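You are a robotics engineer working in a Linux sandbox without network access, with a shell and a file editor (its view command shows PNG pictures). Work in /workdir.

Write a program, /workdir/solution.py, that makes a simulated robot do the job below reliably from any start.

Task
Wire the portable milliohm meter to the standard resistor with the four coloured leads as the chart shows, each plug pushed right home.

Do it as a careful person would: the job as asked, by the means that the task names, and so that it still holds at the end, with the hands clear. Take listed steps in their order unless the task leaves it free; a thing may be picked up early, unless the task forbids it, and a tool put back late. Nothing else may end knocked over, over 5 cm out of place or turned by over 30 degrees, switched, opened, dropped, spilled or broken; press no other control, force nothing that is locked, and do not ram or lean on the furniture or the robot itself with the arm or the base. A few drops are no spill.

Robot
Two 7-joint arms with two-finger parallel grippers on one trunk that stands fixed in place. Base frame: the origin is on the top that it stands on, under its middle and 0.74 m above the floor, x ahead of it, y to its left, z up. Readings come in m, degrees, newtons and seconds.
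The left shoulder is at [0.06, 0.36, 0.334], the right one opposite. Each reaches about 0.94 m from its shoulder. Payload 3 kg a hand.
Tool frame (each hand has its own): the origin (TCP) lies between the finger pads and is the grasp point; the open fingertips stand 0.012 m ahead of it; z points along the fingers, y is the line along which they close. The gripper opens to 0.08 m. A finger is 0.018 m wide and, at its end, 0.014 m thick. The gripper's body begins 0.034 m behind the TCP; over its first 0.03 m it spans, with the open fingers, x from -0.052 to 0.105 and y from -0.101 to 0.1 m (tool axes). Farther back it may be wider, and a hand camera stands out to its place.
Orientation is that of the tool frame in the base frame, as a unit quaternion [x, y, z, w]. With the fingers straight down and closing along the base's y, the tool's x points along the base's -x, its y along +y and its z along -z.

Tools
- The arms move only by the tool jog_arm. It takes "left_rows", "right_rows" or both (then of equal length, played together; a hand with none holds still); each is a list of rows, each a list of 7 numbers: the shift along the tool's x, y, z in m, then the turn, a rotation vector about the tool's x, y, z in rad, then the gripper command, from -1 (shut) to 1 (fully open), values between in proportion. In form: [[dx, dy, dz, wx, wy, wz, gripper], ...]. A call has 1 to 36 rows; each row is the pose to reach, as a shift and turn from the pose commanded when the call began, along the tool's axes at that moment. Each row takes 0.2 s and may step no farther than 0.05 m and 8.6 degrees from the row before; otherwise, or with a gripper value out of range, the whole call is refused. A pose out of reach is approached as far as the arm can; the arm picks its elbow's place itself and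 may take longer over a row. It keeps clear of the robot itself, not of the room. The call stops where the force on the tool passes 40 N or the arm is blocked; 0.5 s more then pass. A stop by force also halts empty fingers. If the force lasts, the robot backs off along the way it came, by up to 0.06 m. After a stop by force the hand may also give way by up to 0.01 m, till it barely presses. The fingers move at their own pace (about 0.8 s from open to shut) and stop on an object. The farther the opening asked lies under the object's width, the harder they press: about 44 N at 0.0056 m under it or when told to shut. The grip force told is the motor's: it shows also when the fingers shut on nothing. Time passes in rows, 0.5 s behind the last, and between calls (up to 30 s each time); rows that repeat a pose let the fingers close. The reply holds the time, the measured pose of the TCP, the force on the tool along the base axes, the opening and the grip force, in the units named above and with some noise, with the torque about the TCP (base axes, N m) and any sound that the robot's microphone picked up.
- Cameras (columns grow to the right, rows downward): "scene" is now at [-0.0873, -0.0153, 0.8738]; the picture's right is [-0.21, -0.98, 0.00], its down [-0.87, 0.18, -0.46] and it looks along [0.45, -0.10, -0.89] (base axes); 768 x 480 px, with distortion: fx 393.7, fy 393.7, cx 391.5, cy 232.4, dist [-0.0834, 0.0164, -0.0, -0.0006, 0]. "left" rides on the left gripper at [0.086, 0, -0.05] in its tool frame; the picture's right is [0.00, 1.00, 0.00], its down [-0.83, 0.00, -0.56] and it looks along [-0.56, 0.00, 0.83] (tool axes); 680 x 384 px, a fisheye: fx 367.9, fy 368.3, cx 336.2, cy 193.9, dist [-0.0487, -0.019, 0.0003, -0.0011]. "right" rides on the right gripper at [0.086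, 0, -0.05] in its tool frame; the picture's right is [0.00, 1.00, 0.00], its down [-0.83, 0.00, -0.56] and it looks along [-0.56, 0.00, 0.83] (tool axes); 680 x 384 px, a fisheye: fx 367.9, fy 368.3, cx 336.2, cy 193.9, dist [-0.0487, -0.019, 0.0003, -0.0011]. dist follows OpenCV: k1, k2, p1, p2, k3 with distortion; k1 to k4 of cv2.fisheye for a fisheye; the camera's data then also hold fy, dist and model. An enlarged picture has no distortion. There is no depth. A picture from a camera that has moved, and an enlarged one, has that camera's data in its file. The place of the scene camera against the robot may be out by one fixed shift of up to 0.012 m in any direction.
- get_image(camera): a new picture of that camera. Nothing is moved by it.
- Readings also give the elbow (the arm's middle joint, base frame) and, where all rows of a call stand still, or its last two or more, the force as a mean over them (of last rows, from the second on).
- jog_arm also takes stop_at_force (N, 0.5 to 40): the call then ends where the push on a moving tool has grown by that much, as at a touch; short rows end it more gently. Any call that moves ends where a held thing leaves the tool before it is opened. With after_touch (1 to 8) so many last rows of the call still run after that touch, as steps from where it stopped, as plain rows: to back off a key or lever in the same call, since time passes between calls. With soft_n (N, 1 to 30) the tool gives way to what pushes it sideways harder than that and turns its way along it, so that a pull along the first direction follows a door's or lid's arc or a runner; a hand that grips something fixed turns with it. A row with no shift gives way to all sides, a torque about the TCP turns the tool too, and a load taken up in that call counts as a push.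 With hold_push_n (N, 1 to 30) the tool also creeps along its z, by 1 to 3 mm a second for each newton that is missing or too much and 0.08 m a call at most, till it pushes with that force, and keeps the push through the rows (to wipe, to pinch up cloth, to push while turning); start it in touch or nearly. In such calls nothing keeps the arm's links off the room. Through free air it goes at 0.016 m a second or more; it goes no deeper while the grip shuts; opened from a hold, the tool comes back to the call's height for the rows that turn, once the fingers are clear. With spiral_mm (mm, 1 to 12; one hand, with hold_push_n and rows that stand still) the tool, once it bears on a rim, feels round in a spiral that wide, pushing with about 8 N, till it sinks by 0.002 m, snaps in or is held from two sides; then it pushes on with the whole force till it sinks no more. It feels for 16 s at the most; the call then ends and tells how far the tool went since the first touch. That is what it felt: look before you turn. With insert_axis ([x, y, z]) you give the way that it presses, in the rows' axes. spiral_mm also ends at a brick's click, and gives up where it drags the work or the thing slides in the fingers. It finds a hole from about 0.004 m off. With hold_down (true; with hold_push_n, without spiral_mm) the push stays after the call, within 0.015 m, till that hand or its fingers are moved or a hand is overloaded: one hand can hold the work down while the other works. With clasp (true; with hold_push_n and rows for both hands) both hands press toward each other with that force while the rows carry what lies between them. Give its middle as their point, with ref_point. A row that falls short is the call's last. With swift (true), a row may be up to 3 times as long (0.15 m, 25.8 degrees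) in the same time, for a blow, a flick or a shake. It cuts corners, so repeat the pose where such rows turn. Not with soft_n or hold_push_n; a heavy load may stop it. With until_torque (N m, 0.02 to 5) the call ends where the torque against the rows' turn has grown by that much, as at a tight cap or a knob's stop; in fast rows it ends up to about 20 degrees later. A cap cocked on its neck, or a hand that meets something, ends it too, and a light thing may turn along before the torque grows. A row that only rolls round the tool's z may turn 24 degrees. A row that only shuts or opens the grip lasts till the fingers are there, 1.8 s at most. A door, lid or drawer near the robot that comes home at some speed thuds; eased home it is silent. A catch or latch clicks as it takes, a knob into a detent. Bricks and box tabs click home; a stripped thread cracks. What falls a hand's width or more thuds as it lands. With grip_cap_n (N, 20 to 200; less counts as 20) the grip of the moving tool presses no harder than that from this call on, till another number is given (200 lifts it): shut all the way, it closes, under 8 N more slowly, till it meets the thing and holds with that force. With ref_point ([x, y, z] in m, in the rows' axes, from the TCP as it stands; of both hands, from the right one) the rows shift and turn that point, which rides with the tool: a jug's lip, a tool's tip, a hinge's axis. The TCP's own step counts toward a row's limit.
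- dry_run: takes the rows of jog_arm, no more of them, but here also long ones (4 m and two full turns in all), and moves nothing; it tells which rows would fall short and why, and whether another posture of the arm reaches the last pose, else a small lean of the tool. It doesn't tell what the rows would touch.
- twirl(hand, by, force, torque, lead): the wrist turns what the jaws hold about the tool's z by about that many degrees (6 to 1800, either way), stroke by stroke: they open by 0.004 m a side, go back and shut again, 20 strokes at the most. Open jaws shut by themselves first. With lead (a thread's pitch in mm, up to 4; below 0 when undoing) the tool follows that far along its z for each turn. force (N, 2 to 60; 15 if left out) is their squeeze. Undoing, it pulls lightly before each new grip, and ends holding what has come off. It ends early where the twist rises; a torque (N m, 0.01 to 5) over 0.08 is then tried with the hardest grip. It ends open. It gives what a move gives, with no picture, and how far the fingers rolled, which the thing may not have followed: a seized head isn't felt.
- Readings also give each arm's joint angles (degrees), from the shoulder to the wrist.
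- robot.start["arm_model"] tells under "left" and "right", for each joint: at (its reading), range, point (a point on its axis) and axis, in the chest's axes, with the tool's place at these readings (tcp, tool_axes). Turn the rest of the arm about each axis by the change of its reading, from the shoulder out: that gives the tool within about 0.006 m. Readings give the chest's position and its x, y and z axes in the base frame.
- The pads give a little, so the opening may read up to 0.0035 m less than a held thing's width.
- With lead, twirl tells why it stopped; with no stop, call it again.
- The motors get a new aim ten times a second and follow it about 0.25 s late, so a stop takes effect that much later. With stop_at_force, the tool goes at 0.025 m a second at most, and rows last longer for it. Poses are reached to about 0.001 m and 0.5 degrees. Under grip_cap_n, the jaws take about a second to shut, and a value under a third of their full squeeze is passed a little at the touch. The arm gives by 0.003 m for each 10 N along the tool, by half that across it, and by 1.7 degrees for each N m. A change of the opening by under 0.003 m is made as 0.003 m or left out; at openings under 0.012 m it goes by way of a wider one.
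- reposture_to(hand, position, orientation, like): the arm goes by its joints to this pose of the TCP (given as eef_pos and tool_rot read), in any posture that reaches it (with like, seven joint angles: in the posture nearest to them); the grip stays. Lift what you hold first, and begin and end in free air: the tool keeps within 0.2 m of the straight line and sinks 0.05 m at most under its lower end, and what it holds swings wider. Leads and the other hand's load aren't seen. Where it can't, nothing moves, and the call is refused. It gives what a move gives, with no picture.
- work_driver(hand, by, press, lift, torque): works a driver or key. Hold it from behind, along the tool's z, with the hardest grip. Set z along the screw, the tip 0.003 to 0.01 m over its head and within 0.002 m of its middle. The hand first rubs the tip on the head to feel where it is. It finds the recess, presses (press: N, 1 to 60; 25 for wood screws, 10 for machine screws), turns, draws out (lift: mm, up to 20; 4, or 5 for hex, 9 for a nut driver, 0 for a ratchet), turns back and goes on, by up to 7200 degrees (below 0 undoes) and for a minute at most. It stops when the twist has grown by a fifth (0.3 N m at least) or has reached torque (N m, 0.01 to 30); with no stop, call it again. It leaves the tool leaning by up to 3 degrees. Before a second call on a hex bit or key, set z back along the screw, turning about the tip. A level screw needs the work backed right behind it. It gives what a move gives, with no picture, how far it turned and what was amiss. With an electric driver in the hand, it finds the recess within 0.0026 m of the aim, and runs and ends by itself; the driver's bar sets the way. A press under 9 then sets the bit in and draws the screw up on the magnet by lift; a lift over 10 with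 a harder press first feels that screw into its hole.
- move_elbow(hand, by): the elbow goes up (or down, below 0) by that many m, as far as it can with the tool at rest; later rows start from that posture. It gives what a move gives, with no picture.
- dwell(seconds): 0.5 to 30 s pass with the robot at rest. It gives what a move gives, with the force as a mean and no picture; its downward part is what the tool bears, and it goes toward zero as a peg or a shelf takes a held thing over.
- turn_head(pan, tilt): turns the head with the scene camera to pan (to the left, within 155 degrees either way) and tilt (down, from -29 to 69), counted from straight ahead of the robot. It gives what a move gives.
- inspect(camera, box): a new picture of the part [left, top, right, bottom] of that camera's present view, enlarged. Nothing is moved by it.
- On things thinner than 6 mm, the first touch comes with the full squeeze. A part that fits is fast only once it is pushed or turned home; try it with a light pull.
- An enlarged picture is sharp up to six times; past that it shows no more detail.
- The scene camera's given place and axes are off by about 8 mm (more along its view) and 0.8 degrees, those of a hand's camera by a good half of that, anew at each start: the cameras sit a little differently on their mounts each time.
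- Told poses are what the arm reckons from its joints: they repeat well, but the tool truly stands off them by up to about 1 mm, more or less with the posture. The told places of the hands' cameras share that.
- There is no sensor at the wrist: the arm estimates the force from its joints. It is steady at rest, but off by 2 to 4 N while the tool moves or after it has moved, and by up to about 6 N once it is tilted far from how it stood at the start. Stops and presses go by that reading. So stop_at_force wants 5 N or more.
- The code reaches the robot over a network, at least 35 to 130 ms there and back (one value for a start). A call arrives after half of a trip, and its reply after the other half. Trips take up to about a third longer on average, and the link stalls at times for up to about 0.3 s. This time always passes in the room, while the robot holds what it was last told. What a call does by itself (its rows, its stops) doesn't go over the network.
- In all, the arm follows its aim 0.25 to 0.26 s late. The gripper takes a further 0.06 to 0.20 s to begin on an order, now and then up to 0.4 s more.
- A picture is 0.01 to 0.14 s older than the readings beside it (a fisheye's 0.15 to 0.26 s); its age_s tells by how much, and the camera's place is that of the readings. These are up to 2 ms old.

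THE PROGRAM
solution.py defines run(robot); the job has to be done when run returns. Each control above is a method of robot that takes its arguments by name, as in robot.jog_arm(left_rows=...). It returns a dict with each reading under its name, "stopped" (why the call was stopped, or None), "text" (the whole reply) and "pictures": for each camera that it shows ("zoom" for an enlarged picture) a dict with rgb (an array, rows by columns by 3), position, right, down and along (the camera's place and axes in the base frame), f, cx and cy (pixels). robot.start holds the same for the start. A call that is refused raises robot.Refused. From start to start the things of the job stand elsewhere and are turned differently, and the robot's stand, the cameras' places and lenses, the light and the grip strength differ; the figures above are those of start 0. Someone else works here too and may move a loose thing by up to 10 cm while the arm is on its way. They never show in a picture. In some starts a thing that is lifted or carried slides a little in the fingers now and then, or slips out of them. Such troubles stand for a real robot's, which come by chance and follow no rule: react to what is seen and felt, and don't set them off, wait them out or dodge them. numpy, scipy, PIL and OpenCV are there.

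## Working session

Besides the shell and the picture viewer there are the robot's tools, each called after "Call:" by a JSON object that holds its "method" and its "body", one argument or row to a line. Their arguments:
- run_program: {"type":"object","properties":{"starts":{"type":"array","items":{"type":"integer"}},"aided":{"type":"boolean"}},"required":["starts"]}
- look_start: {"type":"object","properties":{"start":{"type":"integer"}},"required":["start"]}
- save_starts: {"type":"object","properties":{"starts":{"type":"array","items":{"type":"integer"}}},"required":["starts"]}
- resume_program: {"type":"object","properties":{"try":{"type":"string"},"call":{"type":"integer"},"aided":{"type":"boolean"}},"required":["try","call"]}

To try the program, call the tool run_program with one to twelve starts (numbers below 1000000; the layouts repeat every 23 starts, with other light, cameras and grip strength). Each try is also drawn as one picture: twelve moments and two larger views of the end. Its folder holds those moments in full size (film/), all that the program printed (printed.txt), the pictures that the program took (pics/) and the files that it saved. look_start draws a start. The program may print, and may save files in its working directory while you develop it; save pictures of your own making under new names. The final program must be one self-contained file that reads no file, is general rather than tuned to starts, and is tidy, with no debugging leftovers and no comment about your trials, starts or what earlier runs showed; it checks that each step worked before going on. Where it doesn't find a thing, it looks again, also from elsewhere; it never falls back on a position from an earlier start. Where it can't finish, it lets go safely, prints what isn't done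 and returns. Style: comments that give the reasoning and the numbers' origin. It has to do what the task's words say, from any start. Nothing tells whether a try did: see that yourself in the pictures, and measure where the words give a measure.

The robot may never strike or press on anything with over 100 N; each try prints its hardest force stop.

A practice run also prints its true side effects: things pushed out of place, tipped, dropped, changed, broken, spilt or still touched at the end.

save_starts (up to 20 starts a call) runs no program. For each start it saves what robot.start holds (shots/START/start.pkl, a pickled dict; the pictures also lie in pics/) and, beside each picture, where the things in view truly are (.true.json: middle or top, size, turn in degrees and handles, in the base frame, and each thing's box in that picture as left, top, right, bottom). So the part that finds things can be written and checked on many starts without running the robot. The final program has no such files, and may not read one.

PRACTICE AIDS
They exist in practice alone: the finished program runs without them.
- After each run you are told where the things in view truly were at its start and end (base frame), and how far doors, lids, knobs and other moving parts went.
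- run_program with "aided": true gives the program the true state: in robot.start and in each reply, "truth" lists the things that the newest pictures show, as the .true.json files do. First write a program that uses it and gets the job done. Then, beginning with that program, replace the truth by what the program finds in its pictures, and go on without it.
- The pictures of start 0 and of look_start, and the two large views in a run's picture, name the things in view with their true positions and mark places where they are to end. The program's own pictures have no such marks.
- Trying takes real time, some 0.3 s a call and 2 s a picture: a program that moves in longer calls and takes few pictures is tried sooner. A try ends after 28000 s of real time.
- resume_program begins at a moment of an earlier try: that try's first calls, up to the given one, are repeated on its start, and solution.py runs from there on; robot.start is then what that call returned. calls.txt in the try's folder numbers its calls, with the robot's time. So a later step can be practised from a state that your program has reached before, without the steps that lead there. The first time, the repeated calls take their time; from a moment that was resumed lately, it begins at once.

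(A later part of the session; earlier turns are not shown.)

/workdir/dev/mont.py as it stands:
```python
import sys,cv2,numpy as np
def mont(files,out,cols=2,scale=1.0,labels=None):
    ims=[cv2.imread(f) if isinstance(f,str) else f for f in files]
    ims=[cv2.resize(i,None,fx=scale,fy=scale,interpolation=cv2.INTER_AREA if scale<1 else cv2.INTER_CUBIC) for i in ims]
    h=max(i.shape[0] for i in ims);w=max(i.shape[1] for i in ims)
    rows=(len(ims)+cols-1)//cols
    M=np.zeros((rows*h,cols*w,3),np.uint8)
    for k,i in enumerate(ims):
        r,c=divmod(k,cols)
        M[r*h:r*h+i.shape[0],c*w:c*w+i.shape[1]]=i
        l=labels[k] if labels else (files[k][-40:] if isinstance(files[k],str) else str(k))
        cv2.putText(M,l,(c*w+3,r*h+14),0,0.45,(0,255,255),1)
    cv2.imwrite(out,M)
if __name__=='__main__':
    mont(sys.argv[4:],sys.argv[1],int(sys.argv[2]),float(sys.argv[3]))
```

```bash
cd /workdir; cat src/10_geometry.py src/20_sockets.py src/30_plugs.py
```

```text
import itertools

import cv2
import numpy as np
from scipy.optimize import least_squares
from scipy.spatial.transform import Rotation

UP = np.array([0.0, 0.0, 1.0])

# The chart: lead colour -> (socket of the meter, socket of the resistor).
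CHART = {"red": ("I+", "C1"), "yellow": ("U+", "P1"), "green": ("U-", "P2"), "black": ("I-", "C2")}

# Sizes of the parts (m), measured in enlarged pictures. A panel's frame has its origin in the
# panel's middle, x toward the top of its lettering and y to the reader's left.
PANEL_HEIGHT = 0.068
BOARD_HEIGHT = 0.012
PANEL_HALF = {"meter": (0.070, 0.105), "resistor": (0.070, 0.075)}
SOCKETS = {
    "I+": ("meter", "red", (-0.035, 0.0675)),
    "U+": ("meter", "yellow", (-0.035, 0.0225)),
    "U-": ("meter", "green", (-0.035, -0.0225)),
    "I-": ("meter", "black", (-0.035, -0.0675)),
    "C1": ("resistor", "brass", (0.030, 0.040)),
    "P1": ("resistor", "brass", (-0.028, 0.040)),
    "C2": ("resistor", "brass", (0.030, -0.040)),
    "P2": ("resistor", "brass", (-0.028, -0.040)),
}
COLLAR_RADIUS = 0.0093
COLLAR_HEIGHT = PANEL_HEIGHT + 0.0004


# ---------------------------------------------------------------------------- geometry

def unit(vector):
    vector = np.asarray(vector, float)
    return vector / np.linalg.norm(vector, axis=-1, keepdims=True)


def heading(yaw):
    """The level unit vector of a direction given in degrees from x toward y."""
    yaw = np.radians(yaw)
    return np.stack([np.cos(yaw), np.sin(yaw), np.zeros_like(yaw)], -1)


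def yaw_of(vector):
    return float(np.degrees(np.arctan2(vector[1], vector[0])))


def wrap(angle, middle=0.0):
    return (angle - middle + 180.0) % 360.0 - 180.0 + middle


def turn2d(yaw):
    cos, sin, _ = heading(yaw)
    return np.array([[cos, -sin], [sin, cos]])


def on_panel(pose, local, height=COLLAR_HEIGHT):
    """Base-frame points of panel-frame points, for a panel at pose (x, y, yaw)."""
    flat = np.asarray(local) @ turn2d(pose[2]).T + pose[:2]
    return np.concatenate([flat, np.full(flat.shape[:-1] + (1,), height)], -1)


def ramp(value, low, high):
    return np.clip((value - low) / (high - low), 0.0, 1.0)


def level_grid(middle, half, step, height, yaw=0.0):
    """A raster of points on a level plane: rows run along its x, columns along its y."""
    along_x, along_y = (np.arange(-round(h / step), round(h / step) + 1) * step for h in half)
    local = np.stack(np.meshgrid(along_x, along_y, indexing="ij"), -1)
    return on_panel(np.array([middle[0], middle[1], yaw]), local, height).astype(np.float32)


class View:
    """A picture with its camera. mount is that camera's error (shift, turn) in its own axes."""

    def __init__(self, picture, mount=np.zeros(6)):
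        self.picture = picture
        self.rgb = np.asarray(picture["rgb"], np.float32)
        told = np.column_stack([picture["right"], picture["down"], picture["along"]])
        self.origin = np.asarray(picture["position"]) + told @ mount[:3]
        self.axes = told @ Rotation.from_rotvec(mount[3:]).as_matrix()
        self.focal = np.array([picture["f"], picture.get("fy", picture["f"])])
        self.centre = np.array([picture["cx"], picture["cy"]])
        self.size = np.array(self.rgb.shape[1::-1])
        self.colours = {}

    def project(self, points):
        local = (np.asarray(points) - self.origin) @ self.axes
        flat = local[..., :2] / np.maximum(local[..., 2:], 1e-4)
        model, dist = self.picture.get("model"), self.picture.get("dist")
        if dist is not None:
            radius = np.maximum(np.hypot(flat[..., :1], flat[..., 1:]), 1e-9)
            if model == "fisheye":
                angle = np.arctan(radius)
                flat = flat * (angle / radius * np.polyval([*dist[::-1], 1.0], angle * angle))
            else:
                # The tangential terms come to less than a pixel.
                flat = flat * np.polyval([dist[4], dist[1], dist[0], 1.0], radius * radius)
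        return flat * self.focal + self.centre

    def shows(self, points, margin=2):
        pixels = self.project(points)
        return np.all((pixels > margin) & (pixels < self.size - 1 - margin), -1)

    def sample(self, points, image=None):
        """The picture's (or image's) values at base-frame points; 0 outside the picture."""
        image = self.rgb if image is None else image
        pixels = np.clip(self.project(points), -9, 9999).astype(np.float32)
        values = cv2.remap(image, pixels.reshape(len(pixels), -1, 2), None, cv2.INTER_LINEAR)
        return values.reshape(pixels.shape[:-1] + image.shape[2:])


# ---------------------------------------------------------------------------- sockets

def peak_offset(profiles):
    """Sub-sample place of each row's maximum, by a parabola through its three top values."""
    rows = np.arange(len(profiles))
    top = np.clip(profiles.argmax(1), 1, profiles.shape[1] - 2)
    before, at, after = (profiles[rows, top + k] for k in (-1, 0, 1))
    return top + np.clip(0.5 * (before - after) / np.minimum(before - 2 * at + after, -1e-9), -1, 1)


def fit_collar(view, guess):
    """Fits a circle to a collar's outer edge. Gives its middle and the share of the edge seen."""
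    spokes = heading(np.arange(0.0, 360.0, 7.5))
    step = 0.0002
    radii = COLLAR_RADIUS + np.arange(-12, 13) * step
    middle = np.array([guess[0], guess[1], COLLAR_HEIGHT])
    for _ in range(2):
        colours = view.sample(middle + spokes[:, None] * radii[:, None])
        contrast = unit(np.median(colours[:, -1] - colours[:, 0], 0) + 1e-6)
        edge = (peak_offset(np.gradient(colours @ contrast, axis=1)) - 12) * step
        terms = np.column_stack([spokes[:, :2], np.ones(len(spokes))])
        weight = np.ones(len(spokes))
        for _ in range(6):
            fit = np.linalg.lstsq(terms * weight[:, None], edge * weight, rcond=None)[0]
            miss = np.abs(edge - terms @ fit)
            weight = 1.0 / (1.0 + (miss / 0.0004) ** 2)
        middle[:2] += fit[:2]
    return middle, float(np.mean(miss < 0.0005)) * (abs(fit[2]) < 0.001)


def collar_kind(ring, panel):
    """Names a collar from its colour against that of the panel round it."""
    red, green, blue = ring / (panel + 1.0)
    if red + green > 2.7 or (red > 1.25 * blue and green > 1.1 * blue and blue > 0.85):
        return "brass"
    if red > 1.3 * green:
        return "red"
    if green > 1.15 * red:
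        return "green"
    return "yellow" if green > 1.15 * blue else "black"


def find_collars(view, middle, half):
    """All free socket collars within a level window, as (middle, kind)."""
    step = 0.001
    grid = level_grid(middle, half, step, COLLAR_HEIGHT)
    plan = view.sample(grid)
    radius = np.hypot(*np.mgrid[-14:15, -14:15]) * step
    zones = []
    # A collar is an even ring from 5 to 9.3 mm, on an even panel, round a middle of another colour.
    for inner, outer in ((0.0, 0.004), (0.006, 0.0083), (0.0108, 0.0128)):
        kernel = ((radius >= inner) & (radius <= outer)).astype(np.float32)
        kernel /= kernel.sum()
        mean = cv2.filter2D(plan, -1, kernel)
        zones.append((mean, (cv2.filter2D(plan * plan, -1, kernel) - mean * mean).sum(2)))
    (core, _), (ring, ring_spread), (panel, panel_spread) = zones
    contrast = np.minimum(((ring - panel) ** 2).sum(2), 6.0 * ((ring - core) ** 2).sum(2))
    score = contrast / (ring_spread + panel_spread + 100.0)
    collars = []
    for row, col in np.argwhere((score > 1.2) & (score == cv2.dilate(score, np.ones((15, 15))))):
        place, seen = fit_collar(view, grid[row, col])
        if seen > 0.7:
            collars.append((place, collar_kind(ring[row, col], panel[row, col])))
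    return collars


def match_panel(view, collars, panel):
    """The pose of a panel all of whose four sockets are among the collars, or None."""
    names = [name for name in SOCKETS if SOCKETS[name][0] == panel]
    layout = np.array([SOCKETS[name][2] for name in names])
    poses = []
    for (first, _), (last, _) in itertools.permutations(collars, 2):
        yaw = wrap(yaw_of(last - first) - yaw_of(layout[-1] - layout[0]))
        pose = np.array([*((first + last)[:2] - turn2d(yaw) @ (layout[0] + layout[-1])) / 2, yaw])
        nearest = [min(collars, key=lambda collar: np.linalg.norm(collar[0] - place))
                   for place in on_panel(pose, layout)]
        misses = np.linalg.norm([place for place, _ in nearest] - on_panel(pose, layout), axis=1)
        # Glare may bleach one collar's colour.
        alike = sum(kind == SOCKETS[name][1] for (_, kind), name in zip(nearest, names))
        if misses.max() < 0.005 and alike >= 3:
            poses.append(pose)

    def lettering(pose):
        # The resistor's sockets fit both ways round; each label stands 20 mm above its socket.
        labels = on_panel(pose, layout + (0.020, 0.0))
        return sum(view.sample(level_grid(label, (0.007, 0.010), 0.001, PANEL_HEIGHT, pose[2])).std()
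                   for label in labels)

    return max(poses, key=lettering, default=None)


def calibrate(sightings, panels):
    """Solves for a hand camera's mounting error and the panels' poses from (picture, socket, pixel).

    The sockets stand still while the hand turns over them, so what seems to move is that error.
    """
    def unpack(values):
        return values[:6], dict(zip(panels, values[6:].reshape(-1, 3)))

    def misses(values):
        mount, poses = unpack(values)
        # Priors from the stated mounting errors (about 5 mm, more along the view, and half a
        # degree); a sighting is good to 0.5 mm, as the arm's own reckoning is.
        out = [mount[:3] / (0.0035, 0.0035, 0.006), mount[3:] / 0.006]
        for picture, names, pixels in sightings:
            view = View({**picture, "rgb": np.zeros((1, 1, 3))}, mount)
            places = np.array([on_panel(poses[SOCKETS[n][0]], SOCKETS[n][2]) for n in names])
            metres = np.linalg.norm(places - view.origin, axis=1, keepdims=True) / view.focal
            out.append(((view.project(places) - pixels) * metres / 0.0005).ravel())
        return np.concatenate(out)

    start = np.concatenate([np.zeros(6), *panels.values()])
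    fit = least_squares(misses, start, loss="soft_l1", f_scale=2.0, x_scale="jac")
    return (*unpack(fit.x), 0.0005 * float(np.sqrt(np.mean(fit.fun[6:] ** 2))))


# ---------------------------------------------------------------------------- plugs

# A plug (m): a square body with rounded edges, the pin ahead of it, a boot and the cord behind.
BODY_HALF_LENGTH = 0.015
BODY_HALF_WIDTH = 0.006
BODY_ROUNDING = 0.002
PIN_LENGTH = 0.016
PIN_RADIUS = 0.002
PIN_REACH = BODY_HALF_LENGTH + PIN_LENGTH
CORD_THICKNESS = 0.004


def likeness(rgb, colour):
    """From 0 to 1, how much pixels look like a lead of that colour.

    Each ramp lies between the lead's own values and those of its nearest look-alike: yellow for
    red, the wooden board for yellow, the shaded blue bench for green and black.
    """
    red, green, blue = np.moveaxis(rgb, -1, 0)
    top = np.maximum(np.maximum(red, green), blue) + 3.0
    if colour == "red":
        return ramp((red - np.maximum(green, blue)) / top, 0.25, 0.45)
    if colour == "yellow":
        return ramp((np.minimum(red, green) - blue) / top, 0.30, 0.43)
    if colour == "green":
        return ramp((green - np.maximum(red, blue)) / top, 0.10, 0.26)
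    tint = (top - 3.0 - np.minimum(np.minimum(red, green), blue)) / top
    return ramp(tint, 0.42, 0.26) * ramp(top, 140.0, 105.0) * (top > 3.0)


def colour_map(view, colour):
    if colour not in view.colours:
        view.colours[colour] = likeness(cv2.GaussianBlur(view.rgb, (0, 0), 0.6), colour).astype(np.float32)
    return view.colours[colour]


class Plug:
    """A plug's pose: the middle of its body, and axes (toward the pin, sideways, upward)."""

    def __init__(self, colour, middle, axes, score=0.0):
        self.colour, self.middle, self.axes, self.score = colour, np.asarray(middle, float), axes, score
        self.axis = axes[:, 0]
        self.tip = self.middle + PIN_REACH * self.axis

    def out_of(self, origin, axes):
        """This plug, given in a frame with that origin and those axes, in the frame round it."""
        return Plug(self.colour, origin + axes @ self.middle, axes @ self.axes, self.score)

    def into(self, origin, axes):
        return self.out_of(-origin @ axes, axes.T)


def level_axes(axis):
    """Axes with the first along axis and the second level."""
    side = unit(np.cross(UP, axis) + [0.0, 1e-9, 0.0])
    return np.column_stack([axis, side, np.cross(axis, side)])


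def stencil(along, across):
    return np.array(list(itertools.product(along, across))) / 1000.0


# Where a plug's colour has to be, and where not, in mm along and across it from the body's middle.
BODY_MARKS = stencil((-13, -9, -4, 0, 4, 9, 13), (-4, 0, 4))
BOOT_MARKS = stencil((-18, -20, -22, -25, -28), (0,))
FLANK_MARKS = stencil((-12, -6, 0, 6, 12), (-11, -8.5, 8.5, 11))
NECK_MARKS = stencil((-20, -24), (-9, -6, 6, 9))
FRONT_MARKS = stencil((19, 22, 26), (-4, 0, 4))


def plug_score(view, colour, middles, axes):
    """From 0 to 1, how well plugs with these middles and directions match the picture."""
    across = unit(np.cross(axes, middles - view.origin))

    def share(marks):
        points = (middles[:, None] + marks[:, :1] * axes[:, None] + marks[:, 1:] * across[:, None])
        return view.sample(points, colour_map(view, colour)).mean(1)

    clear = (1.0 - share(FLANK_MARKS)) * (1.0 - 0.6 * share(NECK_MARKS)) * (1.0 - 0.7 * share(FRONT_MARKS))
    return share(BODY_MARKS) ** 2 * (0.3 + 0.7 * share(BOOT_MARKS)) * clear


def distinct(found):
    """The likely ones among finds, best first and each once. A cord across a plug halves its score."""
    plugs = []
    for plug in sorted(found, key=lambda plug: -plug.score):
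        if plug.score > 0.3 and all(np.linalg.norm(plug.middle - other.middle) > 0.011 for other in plugs):
            plugs.append(plug)
    return plugs


def spot_plugs(view, colour, middle, half, height=BODY_HALF_WIDTH):
    """Plug-shaped blobs within a level window, best first, placed as if they lay at that height."""
    step = 0.0015
    grid = level_grid(middle, half, step, height)
    mask = (view.sample(grid, colour_map(view, colour)) > 0.5).astype(np.uint8)
    depth = cv2.GaussianBlur(cv2.distanceTransform(mask, cv2.DIST_L2, 5), (0, 0), 1.0) * step
    # A cord is 2 mm deep, a plug's body 6 mm, and more where it lies nearer to the camera.
    cores = (depth > 0.0037) & (depth < 0.014) & (depth == cv2.dilate(depth, np.ones((11, 11))))
    seeds = []
    for seed in grid[cores].astype(float):
        if all(np.linalg.norm(seed - other) > 0.007 for other in seeds):
            seeds.append(seed)
    tries = np.array(list(itertools.product(np.arange(0, 360, 10), np.arange(-12, 13, 3) / 1000.0)))
    axes = heading(tries[:, 0])
    found = []
    for seed in seeds:
        middles = seed + axes * tries[:, 1:]
        scores = plug_score(view, colour, middles, axes)
        best = scores.argmax()
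        found.append(Plug(colour, middles[best], level_axes(axes[best]), float(scores[best])))
    return distinct(found)


def outline(plug, view):
    """The sides of body and pin, and the body's front, as that view shows them: points from the
    body's middle, and their outward directions."""
    sight = unit(plug.middle - view.origin)
    across = unit(np.cross(plug.axis, sight))
    ahead, toward = np.cross(sight, across), np.cross(plug.axis, across)
    inner = BODY_HALF_WIDTH - BODY_ROUNDING
    half_width = inner * np.abs(across @ plug.axes).sum() + BODY_ROUNDING
    profile = ([(station, half_width) for station in np.linspace(-0.012, 0.012, 11)]
               + [(station, PIN_RADIUS) for station in np.linspace(0.019, 0.029, 6)])
    sides = [(station * plug.axis + width * normal, normal)
             for normal in (across, -across) for station, width in profile]
    edge = ((BODY_HALF_LENGTH - BODY_ROUNDING) * plug.axis + inner * np.sign(ahead @ toward) * toward
            + BODY_ROUNDING * ahead)
    front = [(edge + offset * across, ahead) for offset in np.linspace(-0.0036, 0.0036, 7)]
    return np.array(sides), np.array(front)


def edge_contrast(view, colour, points, normals):
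    """Up to 1, how well an outline (the last axis but one) follows an edge. Half of it is for the
    lead's colour ending there, half for any crisp step, as at the pin or before the lead's own cord."""
    steps = normals[..., None, :] * np.linspace(0.00025, 0.0014, 4)[:, None]
    inside, outside = (points[..., None, :] + way * steps for way in (-1, 1))
    tinted = view.sample(inside, colour_map(view, colour)) - view.sample(outside, colour_map(view, colour))
    crisp = np.linalg.norm(view.sample(inside[..., 0, :]) - view.sample(outside[..., 0, :]), axis=-1)
    return 0.5 * (tinted.mean(-1) + crisp / (crisp + 20.0)).mean(-1)


def fit_plug(view, plug, normal, reach, turn):
    """Slides (within reach) and turns (within turn, degrees) the plug in the plane square to
    normal until its outline fits the view. Its score is then the contrast of that outline."""
    across = np.cross(normal, plug.axis)
    middle, axes = plug.middle, plug.axes
    for span, angle in ((reach, turn), (reach / 5, turn / 5)):
        sides, front = outline(Plug(plug.colour, middle, axes), view)
        turns = Rotation.from_rotvec(np.radians(np.linspace(-angle, angle, 21))[:, None] * normal).as_matrix()
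        shifts = np.linspace(-span, span, 21)[:, None] * across
        points, normals = np.einsum("tij,pkj->ktpi", turns, sides)
        contrast = edge_contrast(view, plug.colour, middle + shifts[:, None, None] + points, normals)
        shift, turned = np.unravel_index(contrast.argmax(), contrast.shape)
        middle, axes = middle + shifts[shift], turns[turned] @ axes
        points, normals = np.einsum("ij,pkj->kpi", turns[turned], front)
        slides = np.linspace(-span, span, 41)[:, None] * axes[:, 0]
        ending = edge_contrast(view, plug.colour, middle + slides[:, None] + points, normals)
        if ending.max() > 0.25:
            middle = middle + slides[ending.argmax()]
    return Plug(plug.colour, middle, axes, float(contrast.max()))


def locate_plugs(views, colour, middle, half):
    """The plugs that two views agree on, best first. Where their lines of sight meet tells a
    plug's height, and rules out look-alikes on the floor or on the hand itself."""
    plugs = []
    heights = np.arange(-0.002, PANEL_HEIGHT + 0.02, 0.002)[:, None]
    for first, second in (views, views[::-1]):
        for blob in spot_plugs(first, colour, middle, half):
            sight = blob.middle - first.origin
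            middles = first.origin + sight * (heights - first.origin[2]) / sight[2]
            axes = np.broadcast_to(blob.axis, middles.shape)
            scores = np.sqrt(plug_score(first, colour, middles, axes) * plug_score(second, colour, middles, axes))
            weights = np.maximum(scores - 0.8 * scores.max(), 0.0) + 1e-9
            plugs.append(Plug(colour, np.average(middles, 0, weights), blob.axes, float(scores.max())))
    return distinct(plugs)
```

```bash
cd /workdir; cat dev/wrap.py dev/mk.sh dev/sum.sh dev/lib.py; cat runs/012_start5/printed.txt | cut -c1-400; ls runs/012_start0 | head -30
```

```text
# ======================= practice-only wrapper =======================
import pickle, time, traceback, os, sys
np.set_printoptions(precision=4, suppress=True, linewidth=220)
class Spy:
    def __init__(s, robot):
        s.r = robot; s.start = robot.start; s.Refused = robot.Refused; s.n = 0; s.t0 = time.time()
        s.truth = robot.start.get('truth'); s.state = {k: v for k, v in robot.start.items() if k not in ('pictures', 'truth')}
    def __getattr__(s, name):
        def call(**k):
            f = sys._getframe(1); tag = ''
            while f is not None and not tag:
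                if isinstance(f.f_locals.get('self'), Job): tag = f.f_code.co_name
                f = f.f_back
            t = time.time()
            try: r = getattr(s.r, name)(**k)
            except s.Refused as e:
                print('REFUSED', name, tag, str(e)[:200], {a: b for a, b in k.items() if 'rows' not in a}); raise
            if name != 'dry_run': s.n += 1
            if 'left_eef_pos' in r: s.state.update({a: b for a, b in r.items() if a not in ('pictures', 'truth')})
            head = '#%d %s/%s t=%s w=%.0f' % (s.n, tag, name[:4], s.state.get('t'), time.time() - s.t0)
            if name in ('jog_arm', 'reposture_to'):
                for h in ('left', 'right'):
                    if h + '_rows' in k or k.get('hand') == h:
                        ex = [l[:150] for l in r['text'].split('\n') if l.startswith(('heard', 'the ', 'stopped')) or 'short' in l]
                        print(head, h[0], len(k.get(h + '_rows', [])), {a: b for a, b in k.items() if a.endswith(('force', '_n', 'mm'))} or '', r[h + '_eef_pos'], 'F', r[h + '_contact_force'], 'w', r[h + '_width'], 'q', [round(v) for v in r[h + '_joint angles']], ex or '')
            elif name == 'dry_run':
                print(head, r['text'][:160].replace('\n', ' | '))
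            elif name in ('get_image', 'inspect'):
                s.truth = r.get('truth')
                p = dict(list(r['pictures'].values())[0])
                f = 'x%03d_%s_%s' % (s.n, k['camera'], tag)
                cv2.imwrite(f + '.png', p['rgb'][:, :, ::-1])
                p.pop('rgb')
                arm = ARMS.get(k['camera']); b = JOBS[0].bench if JOBS else None
                pickle.dump(dict(pic=p, truth=s.truth, state=dict(s.state), mount=arm.mount if arm else np.zeros(6), mounts={h: a.mount for h, a in ARMS.items()}, bench=dict(vars(b)) if b else None), open(f + '.pkl', 'wb'))
                print(head, f)
                if s.truth and NOW and tag not in ('calibrate', 'find_kit'):
                    print('      T', ' | '.join('%s %d %d' % (t['centre'], wrap(t['yaw'] + 90), t['tilt']) for t in s.truth if t['name'].startswith(NOW[0] + ' ban')))
            else:
                print(head, r.get('stopped'))
            return r
        return call
ARMS = {}; JOBS = []; NOW = []
def _hook(cls, name, before=None, after=None):
    old = getattr(cls, name)
    def new(me, *a, **k):
        if before: before(me, *a)
        out = old(me, *a, **k)
        if after: after(me, *a)
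        return out
    setattr(cls, name, new)
_hook(Arm, '__init__', after=lambda me, *a: ARMS.__setitem__(me.side, me))
_hook(Job, '__init__', after=lambda me, *a: JOBS.append(me))
_hook(Job, 'connect', before=lambda me, colour, *a: NOW.insert(0, colour))
_run = run
def run(robot):
    global SPY
    SPY = Spy(robot)
    try:
        _run(SPY)
    except Exception:
        print(traceback.format_exc())
    print('WALL %.0f SIM %s' % (time.time() - SPY.t0, SPY.state.get('t'))); print(' ' * 3000)
#!/bin/bash
# usage: mk.sh [extra files]; builds the practice solution
cd /workdir; cat src/[0-9]*.py "$@" dev/wrap.py > solution.py; python3 -m py_compile solution.py && wc -l solution.py
#!/bin/bash
# usage: sum.sh NNN  -> one line per plug
cd /workdir
for d in runs/$1_start*; do echo "--- $d"; grep "=====\|^SEEN\|^SOCKET\|^LEFT\|^SETB\|^NO \|^REFUSED\|snap\|^Traceback\|Error\|^SEATED\|^WALL\|^TOW\|^SWEEP\|^MOVED" $d/printed.txt | sed -E 's/([0-9]\.[0-9])[0-9]{2,}/\1/g; s/^#.*snap.*/snap/; s/array//g; s/ +/ /g; s/[()]//g; s/\x27//g' | uniq | tr '\n' ';' | sed 's/=====/\n/g' | cut -c1-${2:-420}; echo; done
import glob,pickle,time,sys,os
for f in sorted(glob.glob('/workdir/src/[0-9]*.py')): exec(compile(open(f).read(),f,'exec'))
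np.set_printoptions(precision=4,suppress=True,linewidth=200)
def load(f): return pickle.load(open(f,'rb'))
from mont import mont
def true_plugs(truth):
    out=[]
    for t in truth:
        if 'banana' in t['name']:
            a=heading(t['yaw']-90.0); out.append((t['name'].split()[0],np.array(t['centre'])-0.008*a,a,t))
    return out
def loadx(f):
    f=f[:-4]; d=load(f+'.pkl'); d['pic']['rgb']=cv2.imread(f+'.png')[:,:,::-1].copy(); d['view']=View(d['pic'],d['mount']); return d
def tplugs(truth, colour=None):
    out = []
    for t in truth or []:
        if 'banana' in t['name'] and (colour is None or t['name'].startswith(colour)):
            tl = np.radians(t['tilt']); a = heading(t['yaw'] - 90.0) * np.sin(tl) - UP * np.cos(tl)
            p = Plug(t['name'].split()[0], np.array(t['centre']) - 0.008 * a, level_axes(a), 1.0); p.t = t; out.append(p)
    return out
#1 prepare/jog_ t=1.3 w=1 l 1  [0.5374, -0.016, 0.3566] F [0.0, 0.1, 0.0] w 0.0801 q [34, 9, 4, 103, -1, 68, 39] 
#2 rest/repo t=4.9 w=2 l 0  [0.2116, 0.6861, 0.3338] F [2.0, 0.1, 0.2] w 0.0801 q [-63, -20, -2, 137, 0, 83, 1] 
#3 prepare/jog_ t=5.8 w=3 r 1  [0.3125, -0.4484, 0.3502] F [2.1, 0.3, 0.4] w 0.0801 q [7, -59, -22, 160, -19, 78, 0] 
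#4 rest/repo t=8.6 w=6 r 0  [0.2123, -0.6861, 0.3338] F [2.3, 0.0, 1.6] w 0.0801 q [-63, -20, -2, 137, -1, 83, 1] 
#5 find_kit/repo t=12.2 w=8 l 0  [0.3629, -0.0996, 0.308] F [1.7, 2.1, 0.9] w 0.0801 q [27, 16, 23, 102, 20, 86, 45] 
#6 find_kit/get_ t=12.2 w=9 x006_left_find_kit
#7 calibrate/jog_ t=15.3 w=12 l 12  [0.2628, -0.1969, 0.2357] F [1.1, -0.1, 0.9] w 0.0801 q [44, 30, 33, 93, -17, 84, 3] ['left hand out of reach, approached as far as the arm can: row 11 (row 11: the arm would meet the other arm; short by 0.008 m and 4.0 degrees)']
Traceback (most recent call last):
  File "solution.py", line 1060, in run
    _run(SPY)
    ~~~~^^^^^
  File "solution.py", line 994, in run
    job.prepare()
    ~~~~~~~~~~~^^
  File "solution.py", line 718, in prepare
    found = [self.calibrate(arm) for arm in self.arms]
             ~~~~~~~~~~~~~~^^^^^
  File "solution.py", line 738, in calibrate
    arm.move(arm.roomy(pose))
    ~~~~~~~~^^^^^^^^^^^^^^^^^
  File "solution.py", line 537, in move
    raise Setback(f"the {self.side} arm fell short of its goal")
<run_path>.Setback: the left arm fell short of its goal

WALL 12 SIM 15.3
                                                                                                                                                                                                                                                                                                                                                                                                                
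calls.txt
film
film.png
pics
printed.txt
solution.py
x006_left_find_kit.pkl
x006_left_find_kit.png
x008_left_calibrate.pkl
x008_left_calibrate.png
x010_left_calibrate.pkl
x010_left_calibrate.png
x012_left_calibrate.pkl
x012_left_calibrate.png
x016_right_find_kit.pkl
x016_right_find_kit.png
x018_right_calibrate.pkl
x018_right_calibrate.png
x020_right_calibrate.pkl
x020_right_calibrate.png
x022_right_calibrate.pkl
x022_right_calibrate.png
x026_left_survey.pkl
x026_left_survey.png
x028_left_survey.pkl
x028_left_survey.png
x030_left_survey.pkl
x030_left_survey.png
x033_left_grasp.pkl
x033_left_grasp.png
```

```bash
cd /workdir; ls runs/012_start0/film runs/012_start13 | head -120 | tr '\n' ' '; cat runs/012_start7/printed.txt | cut -c1-400 | head -10
```

```text
runs/012_start0/film: 00_0s.png 01_28s.png 02_54s.png 03_80s.png 04_106s.png 05_136s.png 06_162s.png 07_207s.png 08_256s.png 09_321s.png 10_404s.png 11_490s.png  runs/012_start13: calls.txt film film.png pics printed.txt solution.py x006_left_find_kit.pkl x006_left_find_kit.png x008_left_calibrate.pkl x008_left_calibrate.png x010_left_calibrate.pkl x010_left_calibrate.png x012_left_calibrate.pkl x012_left_calibrate.png x016_right_find_kit.pkl x016_right_find_kit.png x018_right_calibrate.pkl x018_right_calibrate.png x020_right_calibrate.pkl x020_right_calibrate.png x022_right_calibrate.pkl x022_right_calibrate.png x026_left_survey.pkl x026_left_survey.png x028_left_survey.pkl x028_left_survey.png x030_left_survey.pkl x030_left_survey.png x033_left_grasp.pkl x033_left_grasp.png x042_left_take_aim.pkl x042_left_take_aim.png x043_right_take_aim.pkl x043_right_take_aim.png x044_right_take_aim.pkl x044_right_take_aim.png x053_right_plug_in.pkl x053_right_plug_in.png x057_left_check_kit.pkl x057_left_check_kit.png x058_left_check_kit.pkl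 x058_left_check_kit.png x060_left_survey.pkl x060_left_survey.png x062_left_survey.pkl x062_left_survey.png x064_left_survey.pkl x064_left_survey.png x067_left_grasp.pkl x067_left_grasp.png x076_left_take_aim.pkl x076_left_take_aim.png x077_right_take_aim.pkl x077_right_take_aim.png x078_right_take_aim.pkl x078_right_take_aim.png x087_right_plug_in.pkl x087_right_plug_in.png x091_left_check_kit.pkl x091_left_check_kit.png x092_left_check_kit.pkl x092_left_check_kit.png x094_left_survey.pkl x094_left_survey.png x096_left_survey.pkl x096_left_survey.png x098_left_survey.pkl x098_left_survey.png x101_right_survey.pkl x101_right_survey.png x103_right_survey.pkl x103_right_survey.png x105_right_survey.pkl x105_right_survey.png x108_right_grasp.pkl x108_right_grasp.png x117_right_take_aim.pkl x117_right_take_aim.png x118_left_take_aim.pkl x118_left_take_aim.png x119_left_take_aim.pkl x119_left_take_aim.png x128_left_plug_in.pkl x128_left_plug_in.png x132_right_check_kit.pkl x132_right_check_kit.png x133_right_check_kit.pkl x133_right_check_kit.png x135_right_survey.pkl x135_right_survey.png x137_right_survey.pkl x137_right_survey.png x139_right_survey.pkl x139_right_survey.png x142_right_grasp.pkl x142_right_grasp.png x151_right_take_aim.pkl x151_right_take_aim.png x152_left_take_aim.pkl x152_left_take_aim.png x153_left_take_aim.pkl x153_left_take_aim.png x162_left_plug_in.pkl x162_left_plug_in.png x166_right_check_kit.pkl #1 prepare/jog_ t=1.2 w=1 l 1  [0.5744, -0.006, 0.3503] F [1.1, 0.1, -0.6] w 0.0801 q [32, 14, 4, 98, -1, 68, 36] 
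#2 rest/repo t=4.7 w=3 l 0  [0.212, 0.6863, 0.3337] F [0.0, 0.1, 0.6] w 0.0801 q [-62, -20, -2, 137, -1, 83, 1] 
#3 prepare/jog_ t=5.4 w=3 r 1  [0.0815, -0.7791, 0.35] F [0.1, 0.4, -2.0] w 0.0801 q [-86, -23, -1, 140, 0, 63, -87] 
#4 rest/repo t=8.2 w=5 r 0  [0.2124, -0.6864, 0.3342] F [-1.5, 0.0, -1.0] w 0.0801 q [-63, -20, -1, 137, 0, 83, 0] 
#5 find_kit/repo t=11.5 w=7 l 0  [0.3628, -0.0999, 0.308] F [0.4, -0.3, 0.5] w 0.0801 q [28, 16, 23, 102, 20, 86, 45] 
#6 find_kit/get_ t=11.5 w=8 x006_left_find_kit
#7 find_kit/repo t=13.2 w=10 l 0  [0.3234, -0.2205, 0.3081] F [1.4, -1.0, 0.4] w 0.0801 q [37, 30, 26, 84, 17, 86, 58] 
#8 find_kit/get_ t=13.2 w=10 x008_left_find_kit
#9 calibrate/jog_ t=15.8 w=12 l 12  [0.2704, -0.2143, 0.2521] F [2.0, 0.9, 0.2] w 0.0801 q [46, 34, 30, 84, -11, 90, 16] ['left hand out of reach, approached as far as the arm can: row 9 (row 9: the arm would meet the other arm; short by 0.008 m and 7.0 degrees)']
Traceback (most recent call last):
```

View /workdir/runs/012_start13/film.png

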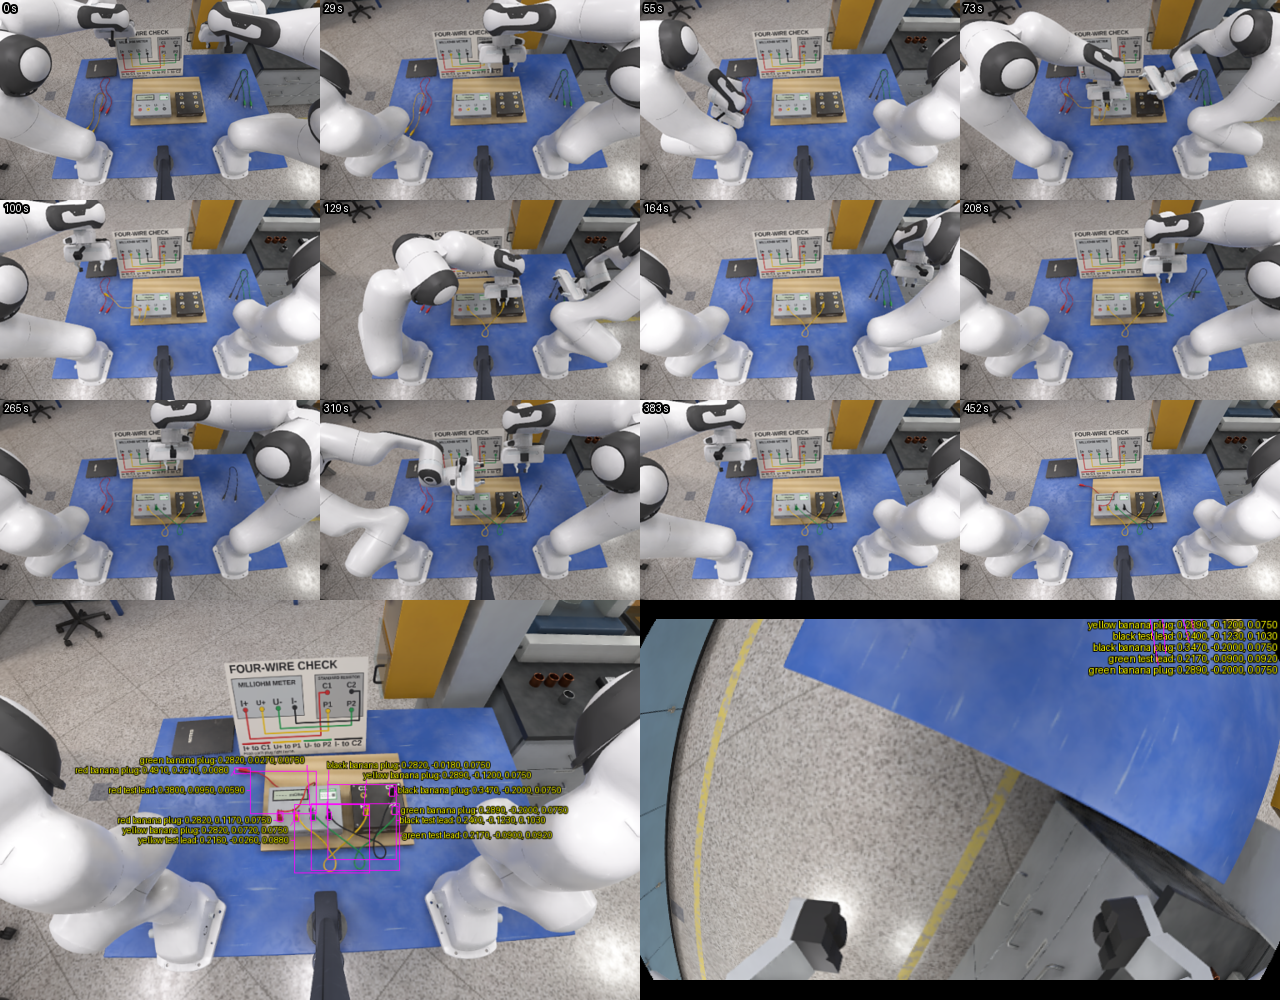

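```bash
cd /workdir; for s in 0 4 6 9 10 13; do echo "--- $s"; grep -n "SURVEY\|SETBACK\|=====" runs/012_start$s/printed.txt | sed 's/array//g; s/np.float64//g' | cut -c1-330 | grep -B1 SETBACK | head -24; done
```

```text
--- 0
323:SURVEY -1 [('black', ([ 0.481 , -0.3834,  0.0079]), 150, 0.69), ('black', ([ 0.4768, -0.3836,  0.021 ]), 150, 0.35)]
324:SETBACK no black plug could be reached
--- 4
90:SURVEY 1 [('red', ([0.2472, 0.3062, 0.0083]), 10, 0.99), ('red', ([0.2575, 0.264 , 0.0081]), 10, 0.97), ('yellow', ([0.3462, 0.1591, 0.0088]), -140, 0.75)]
91:SETBACK no yellow plug could be reached
104:SURVEY 1 [('red', ([0.2544, 0.264 , 0.0007]), 10, 0.99), ('red', ([0.2474, 0.3061, 0.0074]), 10, 0.99), ('yellow', ([0.3454, 0.1574, 0.0001]), -140, 0.85)]
105:SETBACK no yellow plug could be reached
--
470:SURVEY 1 [('red', ([0.467 , 0.2008, 0.0006]), -120, 0.85), ('red', ([0.4627, 0.1985, 0.0136]), -120, 0.72), ('yellow', ([ 0.3453,  0.1548, -0.0011]), -140, 0.87), ('yellow', ([0.3473, 0.1604, 0.0141]), -140, 0.6)]
471:SETBACK no red plug could be reached
--- 6
449:SURVEY 1 [('red', ([0.4437, 0.2602, 0.0192]), -140, 0.68), ('red', ([0.448 , 0.2603, 0.001 ]), -140, 0.35)]
450:SETBACK no red plug could be reached
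--- 9
89:SURVEY 1 [('red', ([0.3062, 0.2796, 0.0178]), 40, 0.38), ('yellow', ([0.3615, 0.327 , 0.0054]), -70, 0.82)]
101:SETBACK the fingers did not close on the yellow plug alone
--
471:SURVEY 1 [('red', ([0.5104, 0.1476, 0.01  ]), -170, 0.96)]
472:SETBACK no red plug could be reached
--
507:SURVEY 0 [('red', ([0.5066, 0.1424, 0.0163]), -170, 0.32), ('black', ([ 0.3807, -0.2715,  0.0542]), 90, 0.37)]
508:SETBACK no red plug could be reached
--- 10
47:===== yellow U+ left
112:SETBACK the yellow plug did not find socket U+
--
179:SURVEY 1 [('red', ([0.306 , 0.3256, 0.008 ]), 30, 0.94), ('red', ([0.2882, 0.3599, 0.0049]), 20, 0.74), ('yellow', ([0.4443, 0.2266, 0.009 ]), -100, 0.83)]
180:SETBACK no yellow plug could be reached
--
204:SURVEY -1 [('green', ([ 0.1167, -0.4789,  0.0097]), 30, 0.89), ('green', ([ 0.1303, -0.5166,  0.001 ]), 30, 0.89), ('green', ([ 0.1088, -0.4817,  0.0006]), 30, 0.89), ('black', ([ 0.2056, -0.4223,  0.0013]), 30, 0.78), ('black', ([ 0.2296, -0.4551,  0.0097]), 30, 0.69)]
205:SETBACK no green plug could be reached
218:SURVEY -1 [('green', ([ 0.1296, -0.5164,  0.001 ]), 30, 0.91), ('green', ([ 0.1116, -0.4803,  0.0042]), 30, 0.9), ('black', ([ 0.2054, -0.4215,  0.004 ]), 30, 0.79), ('black', ([ 0.2278, -0.4551,  0.0085]), 30, 0.72), ('black', ([ 0.5093, -0.207 ,  0.0053]), 40, 0.47)]
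219:SETBACK no green plug could be reached
232:SURVEY -1 [('green', ([ 0.1293, -0.5162,  0.0021]), 30, 0.94), ('green', ([ 0.1097, -0.481 ,  0.0041]), 30, 0.87), ('black', ([ 0.2103, -0.423 ,  0.0151]), 30, 0.8), ('black', ([ 0.2054, -0.4219,  0.0019]), 40, 0.77), ('black', ([ 0.2308, -0.4546,  0.0113]), 30, 0.71), ('black', ([ 0.51  , -0.2163,  0.026 ]), -150, 0.4), ('b
233:SETBACK no green plug could be reached
246:SURVEY -1 [('green', ([ 0.1291, -0.5164,  0.0017]), 30, 0.94), ('green', ([ 0.1119, -0.4804,  0.0047]), 30, 0.88), ('black', ([ 0.2092, -0.424 ,  0.0133]), 30, 0.78), ('black', ([ 0.2056, -0.4213,  0.003 ]), 30, 0.76), ('black', ([ 0.2286, -0.4539,  0.0036]), 30, 0.67), ('black', ([ 0.2327, -0.4574,  0.015 ]), 40, 0.6), ('bl
247:SETBACK no black plug could be reached
260:SURVEY -1 [('green', ([ 0.1097, -0.4814,  0.0002]), 30, 0.93), ('green', ([ 0.1288, -0.5168,  0.0003]), 30, 0.91), ('black', ([ 0.2063, -0.4219,  0.0077]), 30, 0.77), ('black', ([ 0.2121, -0.4253,  0.0183]), 30, 0.68), ('black', ([ 0.2275, -0.4571,  0.0053]), 40, 0.65), ('black', ([ 0.2366, -0.4613,  0.0261]), 40, 0.51), ('b
261:SETBACK no black plug could be reached
274:SURVEY -1 [('green', ([ 0.1299, -0.5168,  0.0002]), 30, 0.94), ('green', ([ 0.1094, -0.4818,  0.0004]), 30, 0.91), ('green', ([ 0.1159, -0.4826,  0.0104]), 30, 0.67), ('black', ([ 0.2076, -0.4231,  0.0089]), 40, 0.78), ('black', ([ 0.2297, -0.4557,  0.0114]), 30, 0.67), ('black', ([ 0.2129, -0.425 ,  0.0207]), 30, 0.66), ('b
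275:SETBACK no black plug could be reached
--- 13
425:SURVEY 1 [('red', ([0.489 , 0.2537, 0.0069]), -100, 0.84)]
426:SETBACK no red plug could be reached
439:SURVEY 1 [('red', ([0.4891, 0.2514, 0.0043]), -100, 0.83), ('black', ([0.2603, 0.1456, 0.0136]), 10, 0.32)]
440:SETBACK no red plug could be reached
```

```bash
cd /workdir; grep -n "===== green U-" -A42 runs/012_start0/printed.txt | cut -c1-260; grep -n " T " runs/012_start0/printed.txt | tail -3
```

```text
218:===== green U- right
219-#144 plug_in/jog_ t=226.1 w=294 r 14  [0.3654, -0.2328, 0.2123] F [-0.1, -1.5, 0.1] w 0.0112 q [44, -25, -27, 160, -3, 51, -131] 
220-#145 plug_in/jog_ t=229.4 w=304 r 14  [0.2913, 0.0258, 0.2104] F [0.5, -0.7, -1.9] w 0.0112 q [68, 7, -21, 130, 37, 73, -145] 
221-#146 plug_in/jog_ t=230.3 w=307 r 2  [0.2907, 0.0258, 0.1647] F [0.8, 0.2, -0.9] w 0.0112 q [67, 12, -20, 131, 40, 68, -149] 
222-#147 post_watcher/repo t=232.3 w=311 l 0  [0.3317, 0.3142, 0.2734] F [0.0, -0.9, 0.2] w 0.08 q [-46, 11, 14, 152, 54, 117, 17] 
223-#148 post_watcher/jog_ t=233.3 w=313 l 2  [0.3325, 0.3138, 0.1916] F [0.6, -1.4, 1.0] w 0.08 q [-44, 27, 13, 146, 50, 108, 10] 
224-#149 take_aim/insp t=233.3 w=314 x149_right_take_aim
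225-      T [0.284, 0.027, 0.146] -10 6 | [0.289, -0.2, 0.075] -180 0
226-#150 take_aim/insp t=233.3 w=315 x150_left_take_aim
227-      T [0.284, 0.027, 0.146] -10 6 | [0.289, -0.2, 0.075] -180 0
228-SOCKET {} {'I-': array([0.5, 6.1]), 'I+': array([0.5, 3.4])}
229-#151 take_aim/insp t=233.3 w=316 x151_left_take_aim
230-      T [0.284, 0.027, 0.146] -10 6 | [0.289, -0.2, 0.075] -180 0
231-SEEN 40.13559786261088 45.13559786261088 0.5026858448982239 [-1.84  0.    1.76]
232-#152 plug_in/jog_ t=235.2 w=320 r 5  [0.2898, 0.0271, 0.1132] F [-0.5, 0.8, 1.0] w 0.0112 q [67, 24, -20, 124, 40, 75, -160] 
233-#153 plug_in/jog_ t=237.5 w=329 r 9 {'stop_at_force': 6.0} [0.2904, 0.0274, 0.1024] F [2.4, -1.4, 4.2] w 0.0112 q [66, 26, -19, 124, 41, 74, -161] 
234-LEFT [ 1.236   0.1124 10.6286]
235-#154 plug_in/jog_ t=239.3 w=335 r 7 {'stop_at_force': 12.0} [0.2903, 0.0273, 0.0982] F [2.0, -0.2, -3.4] w 0.0112 q [66, 26, -19, 124, 41, 73, -161] ["stopped in row 6 (right hand): the force on the tool changed by as much as was asked; the commanded pose 
236-LEFT 2 [1.136  0.0124 6.4286]
237-#155 press/jog_ t=241.0 w=340 r 6 {'hold_push_n': 30} [0.2905, 0.0276, 0.097] F [-1.0, -5.7, 29.8] w 0.0112 q [65, 26, -18, 123, 41, 74, -161] 
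238-#156 press/jog_ t=242.8 w=342 r 6 {'hold_push_n': 30} [0.2905, 0.0276, 0.097] F [-0.9, -5.4, 29.7] w 0.0112 q [65, 26, -18, 123, 41, 74, -161] 
239-#157 press/jog_ t=243.5 w=344 r 1  [0.2902, 0.0278, 0.0971] F [1.8, -1.4, 15.3] w 0.0112 q [66, 26, -18, 123, 41, 74, -161] 
240-LEFT push [1.036  0.5124 5.3286]
241-NO SNAP
242-#158 plug_in/jog_ t=245.1 w=347 r 2  [0.2902, 0.0277, 0.097] F [-0.1, 0.2, 0.6] w 0.0201 q [66, 26, -18, 123, 41, 73, -161] 
243-#159 plug_in/jog_ t=245.8 w=350 r 1  [0.2877, 0.0264, 0.0937] F [-0.6, -1.1, -0.6] w 0.0201 q [68, 24, -18, 127, 40, 67, -160] 
244-#160 plug_in/jog_ t=246.9 w=354 r 2  [0.2877, 0.0272, 0.0938] F [-0.3, 1.5, -0.6] w 0.0118 q [68, 24, -18, 127, 40, 67, -160] 
245-#161 press/jog_ t=248.7 w=361 r 6 {'hold_push_n': 30} [0.2884, 0.0275, 0.0897] F [-5.2, -5.9, 26.9] w 0.0118 q [67, 25, -18, 126, 40, 68, -160] ['heard: snap']
246-#162 press/jog_ t=250.4 w=366 r 6 {'hold_push_n': 30} [0.2886, 0.0275, 0.0897] F [-5.6, -6.8, 30.0] w 0.0118 q [67, 25, -18, 126, 40, 68, -160] 
247-#163 press/jog_ t=251.2 w=369 r 1  [0.2886, 0.0276, 0.0897] F [-2.6, -2.6, 14.8] w 0.0118 q [67, 25, -18, 126, 40, 67, -160] 
248-LEFT push [-0.564   0.3124 -2.0714]
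249-#164 let_go/jog_ t=252.7 w=374 r 2  [0.2887, 0.0272, 0.09] F [-0.2, -2.8, 1.5] w 0.0217 q [67, 25, -18, 126, 40, 67, -160] 
250-#165 let_go/jog_ t=255.0 w=377 r 5  [0.3128, 0.0286, 0.2661] F [0.3, 1.8, 0.0] w 0.022 q [64, 7, -19, 120, 29, 85, -146] 
251-#166 plug_in/insp t=255.0 w=377 x166_left_plug_in
252-      T [0.282, 0.027, 0.077] -3 2 | [0.289, -0.2, 0.075] 179 0
253-#167 plug_in/jog_ t=256.2 w=378 l 3  [0.3321, 0.3132, 0.2731] F [-0.2, -1.7, -0.5] w 0.08 q [-45, 10, 14, 152, 54, 117, 17] 
254-#168 rest/repo t=259.0 w=380 l 0  [0.2122, 0.6867, 0.3342] F [1.2, -0.2, -0.8] w 0.08 q [-63, -20, -2, 137, -1, 83, 0] 
255-#169 check_kit/repo t=263.9 w=382 r 0  [0.3843, -0.055, 0.2969] F [-1.8, 1.7, -0.3] w 0.022 q [17, 8, 16, 115, 21, 96, 29] 
256-#170 check_kit/insp t=263.9 w=383 x170_right_check_kit
257-      T [0.282, 0.027, 0.077] -3 2 | [0.289, -0.2, 0.075] 179 0
258-#171 check_kit/insp t=263.9 w=384 x171_right_check_kit
259-      T [0.282, 0.027, 0.077] -3 2 | [0.289, -0.2, 0.075] 179 0
260-#172 survey/repo t=266.0 w=385 r 0  [0.4834, -0.4602, 0.3006] F [1.5, -0.6, -0.2] w 0.022 q [6, 16, -17, 104, -5, 111, -12] 
493:      T [0.282, 0.117, 0.075] -179 0 | [0.347, -0.12, 0.075] -90 1
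498:      T [0.282, 0.117, 0.075] -179 0 | [0.347, -0.12, 0.075] -90 1
500:      T [0.282, 0.117, 0.075] -179 0 | [0.347, -0.12, 0.075] -90 1
```

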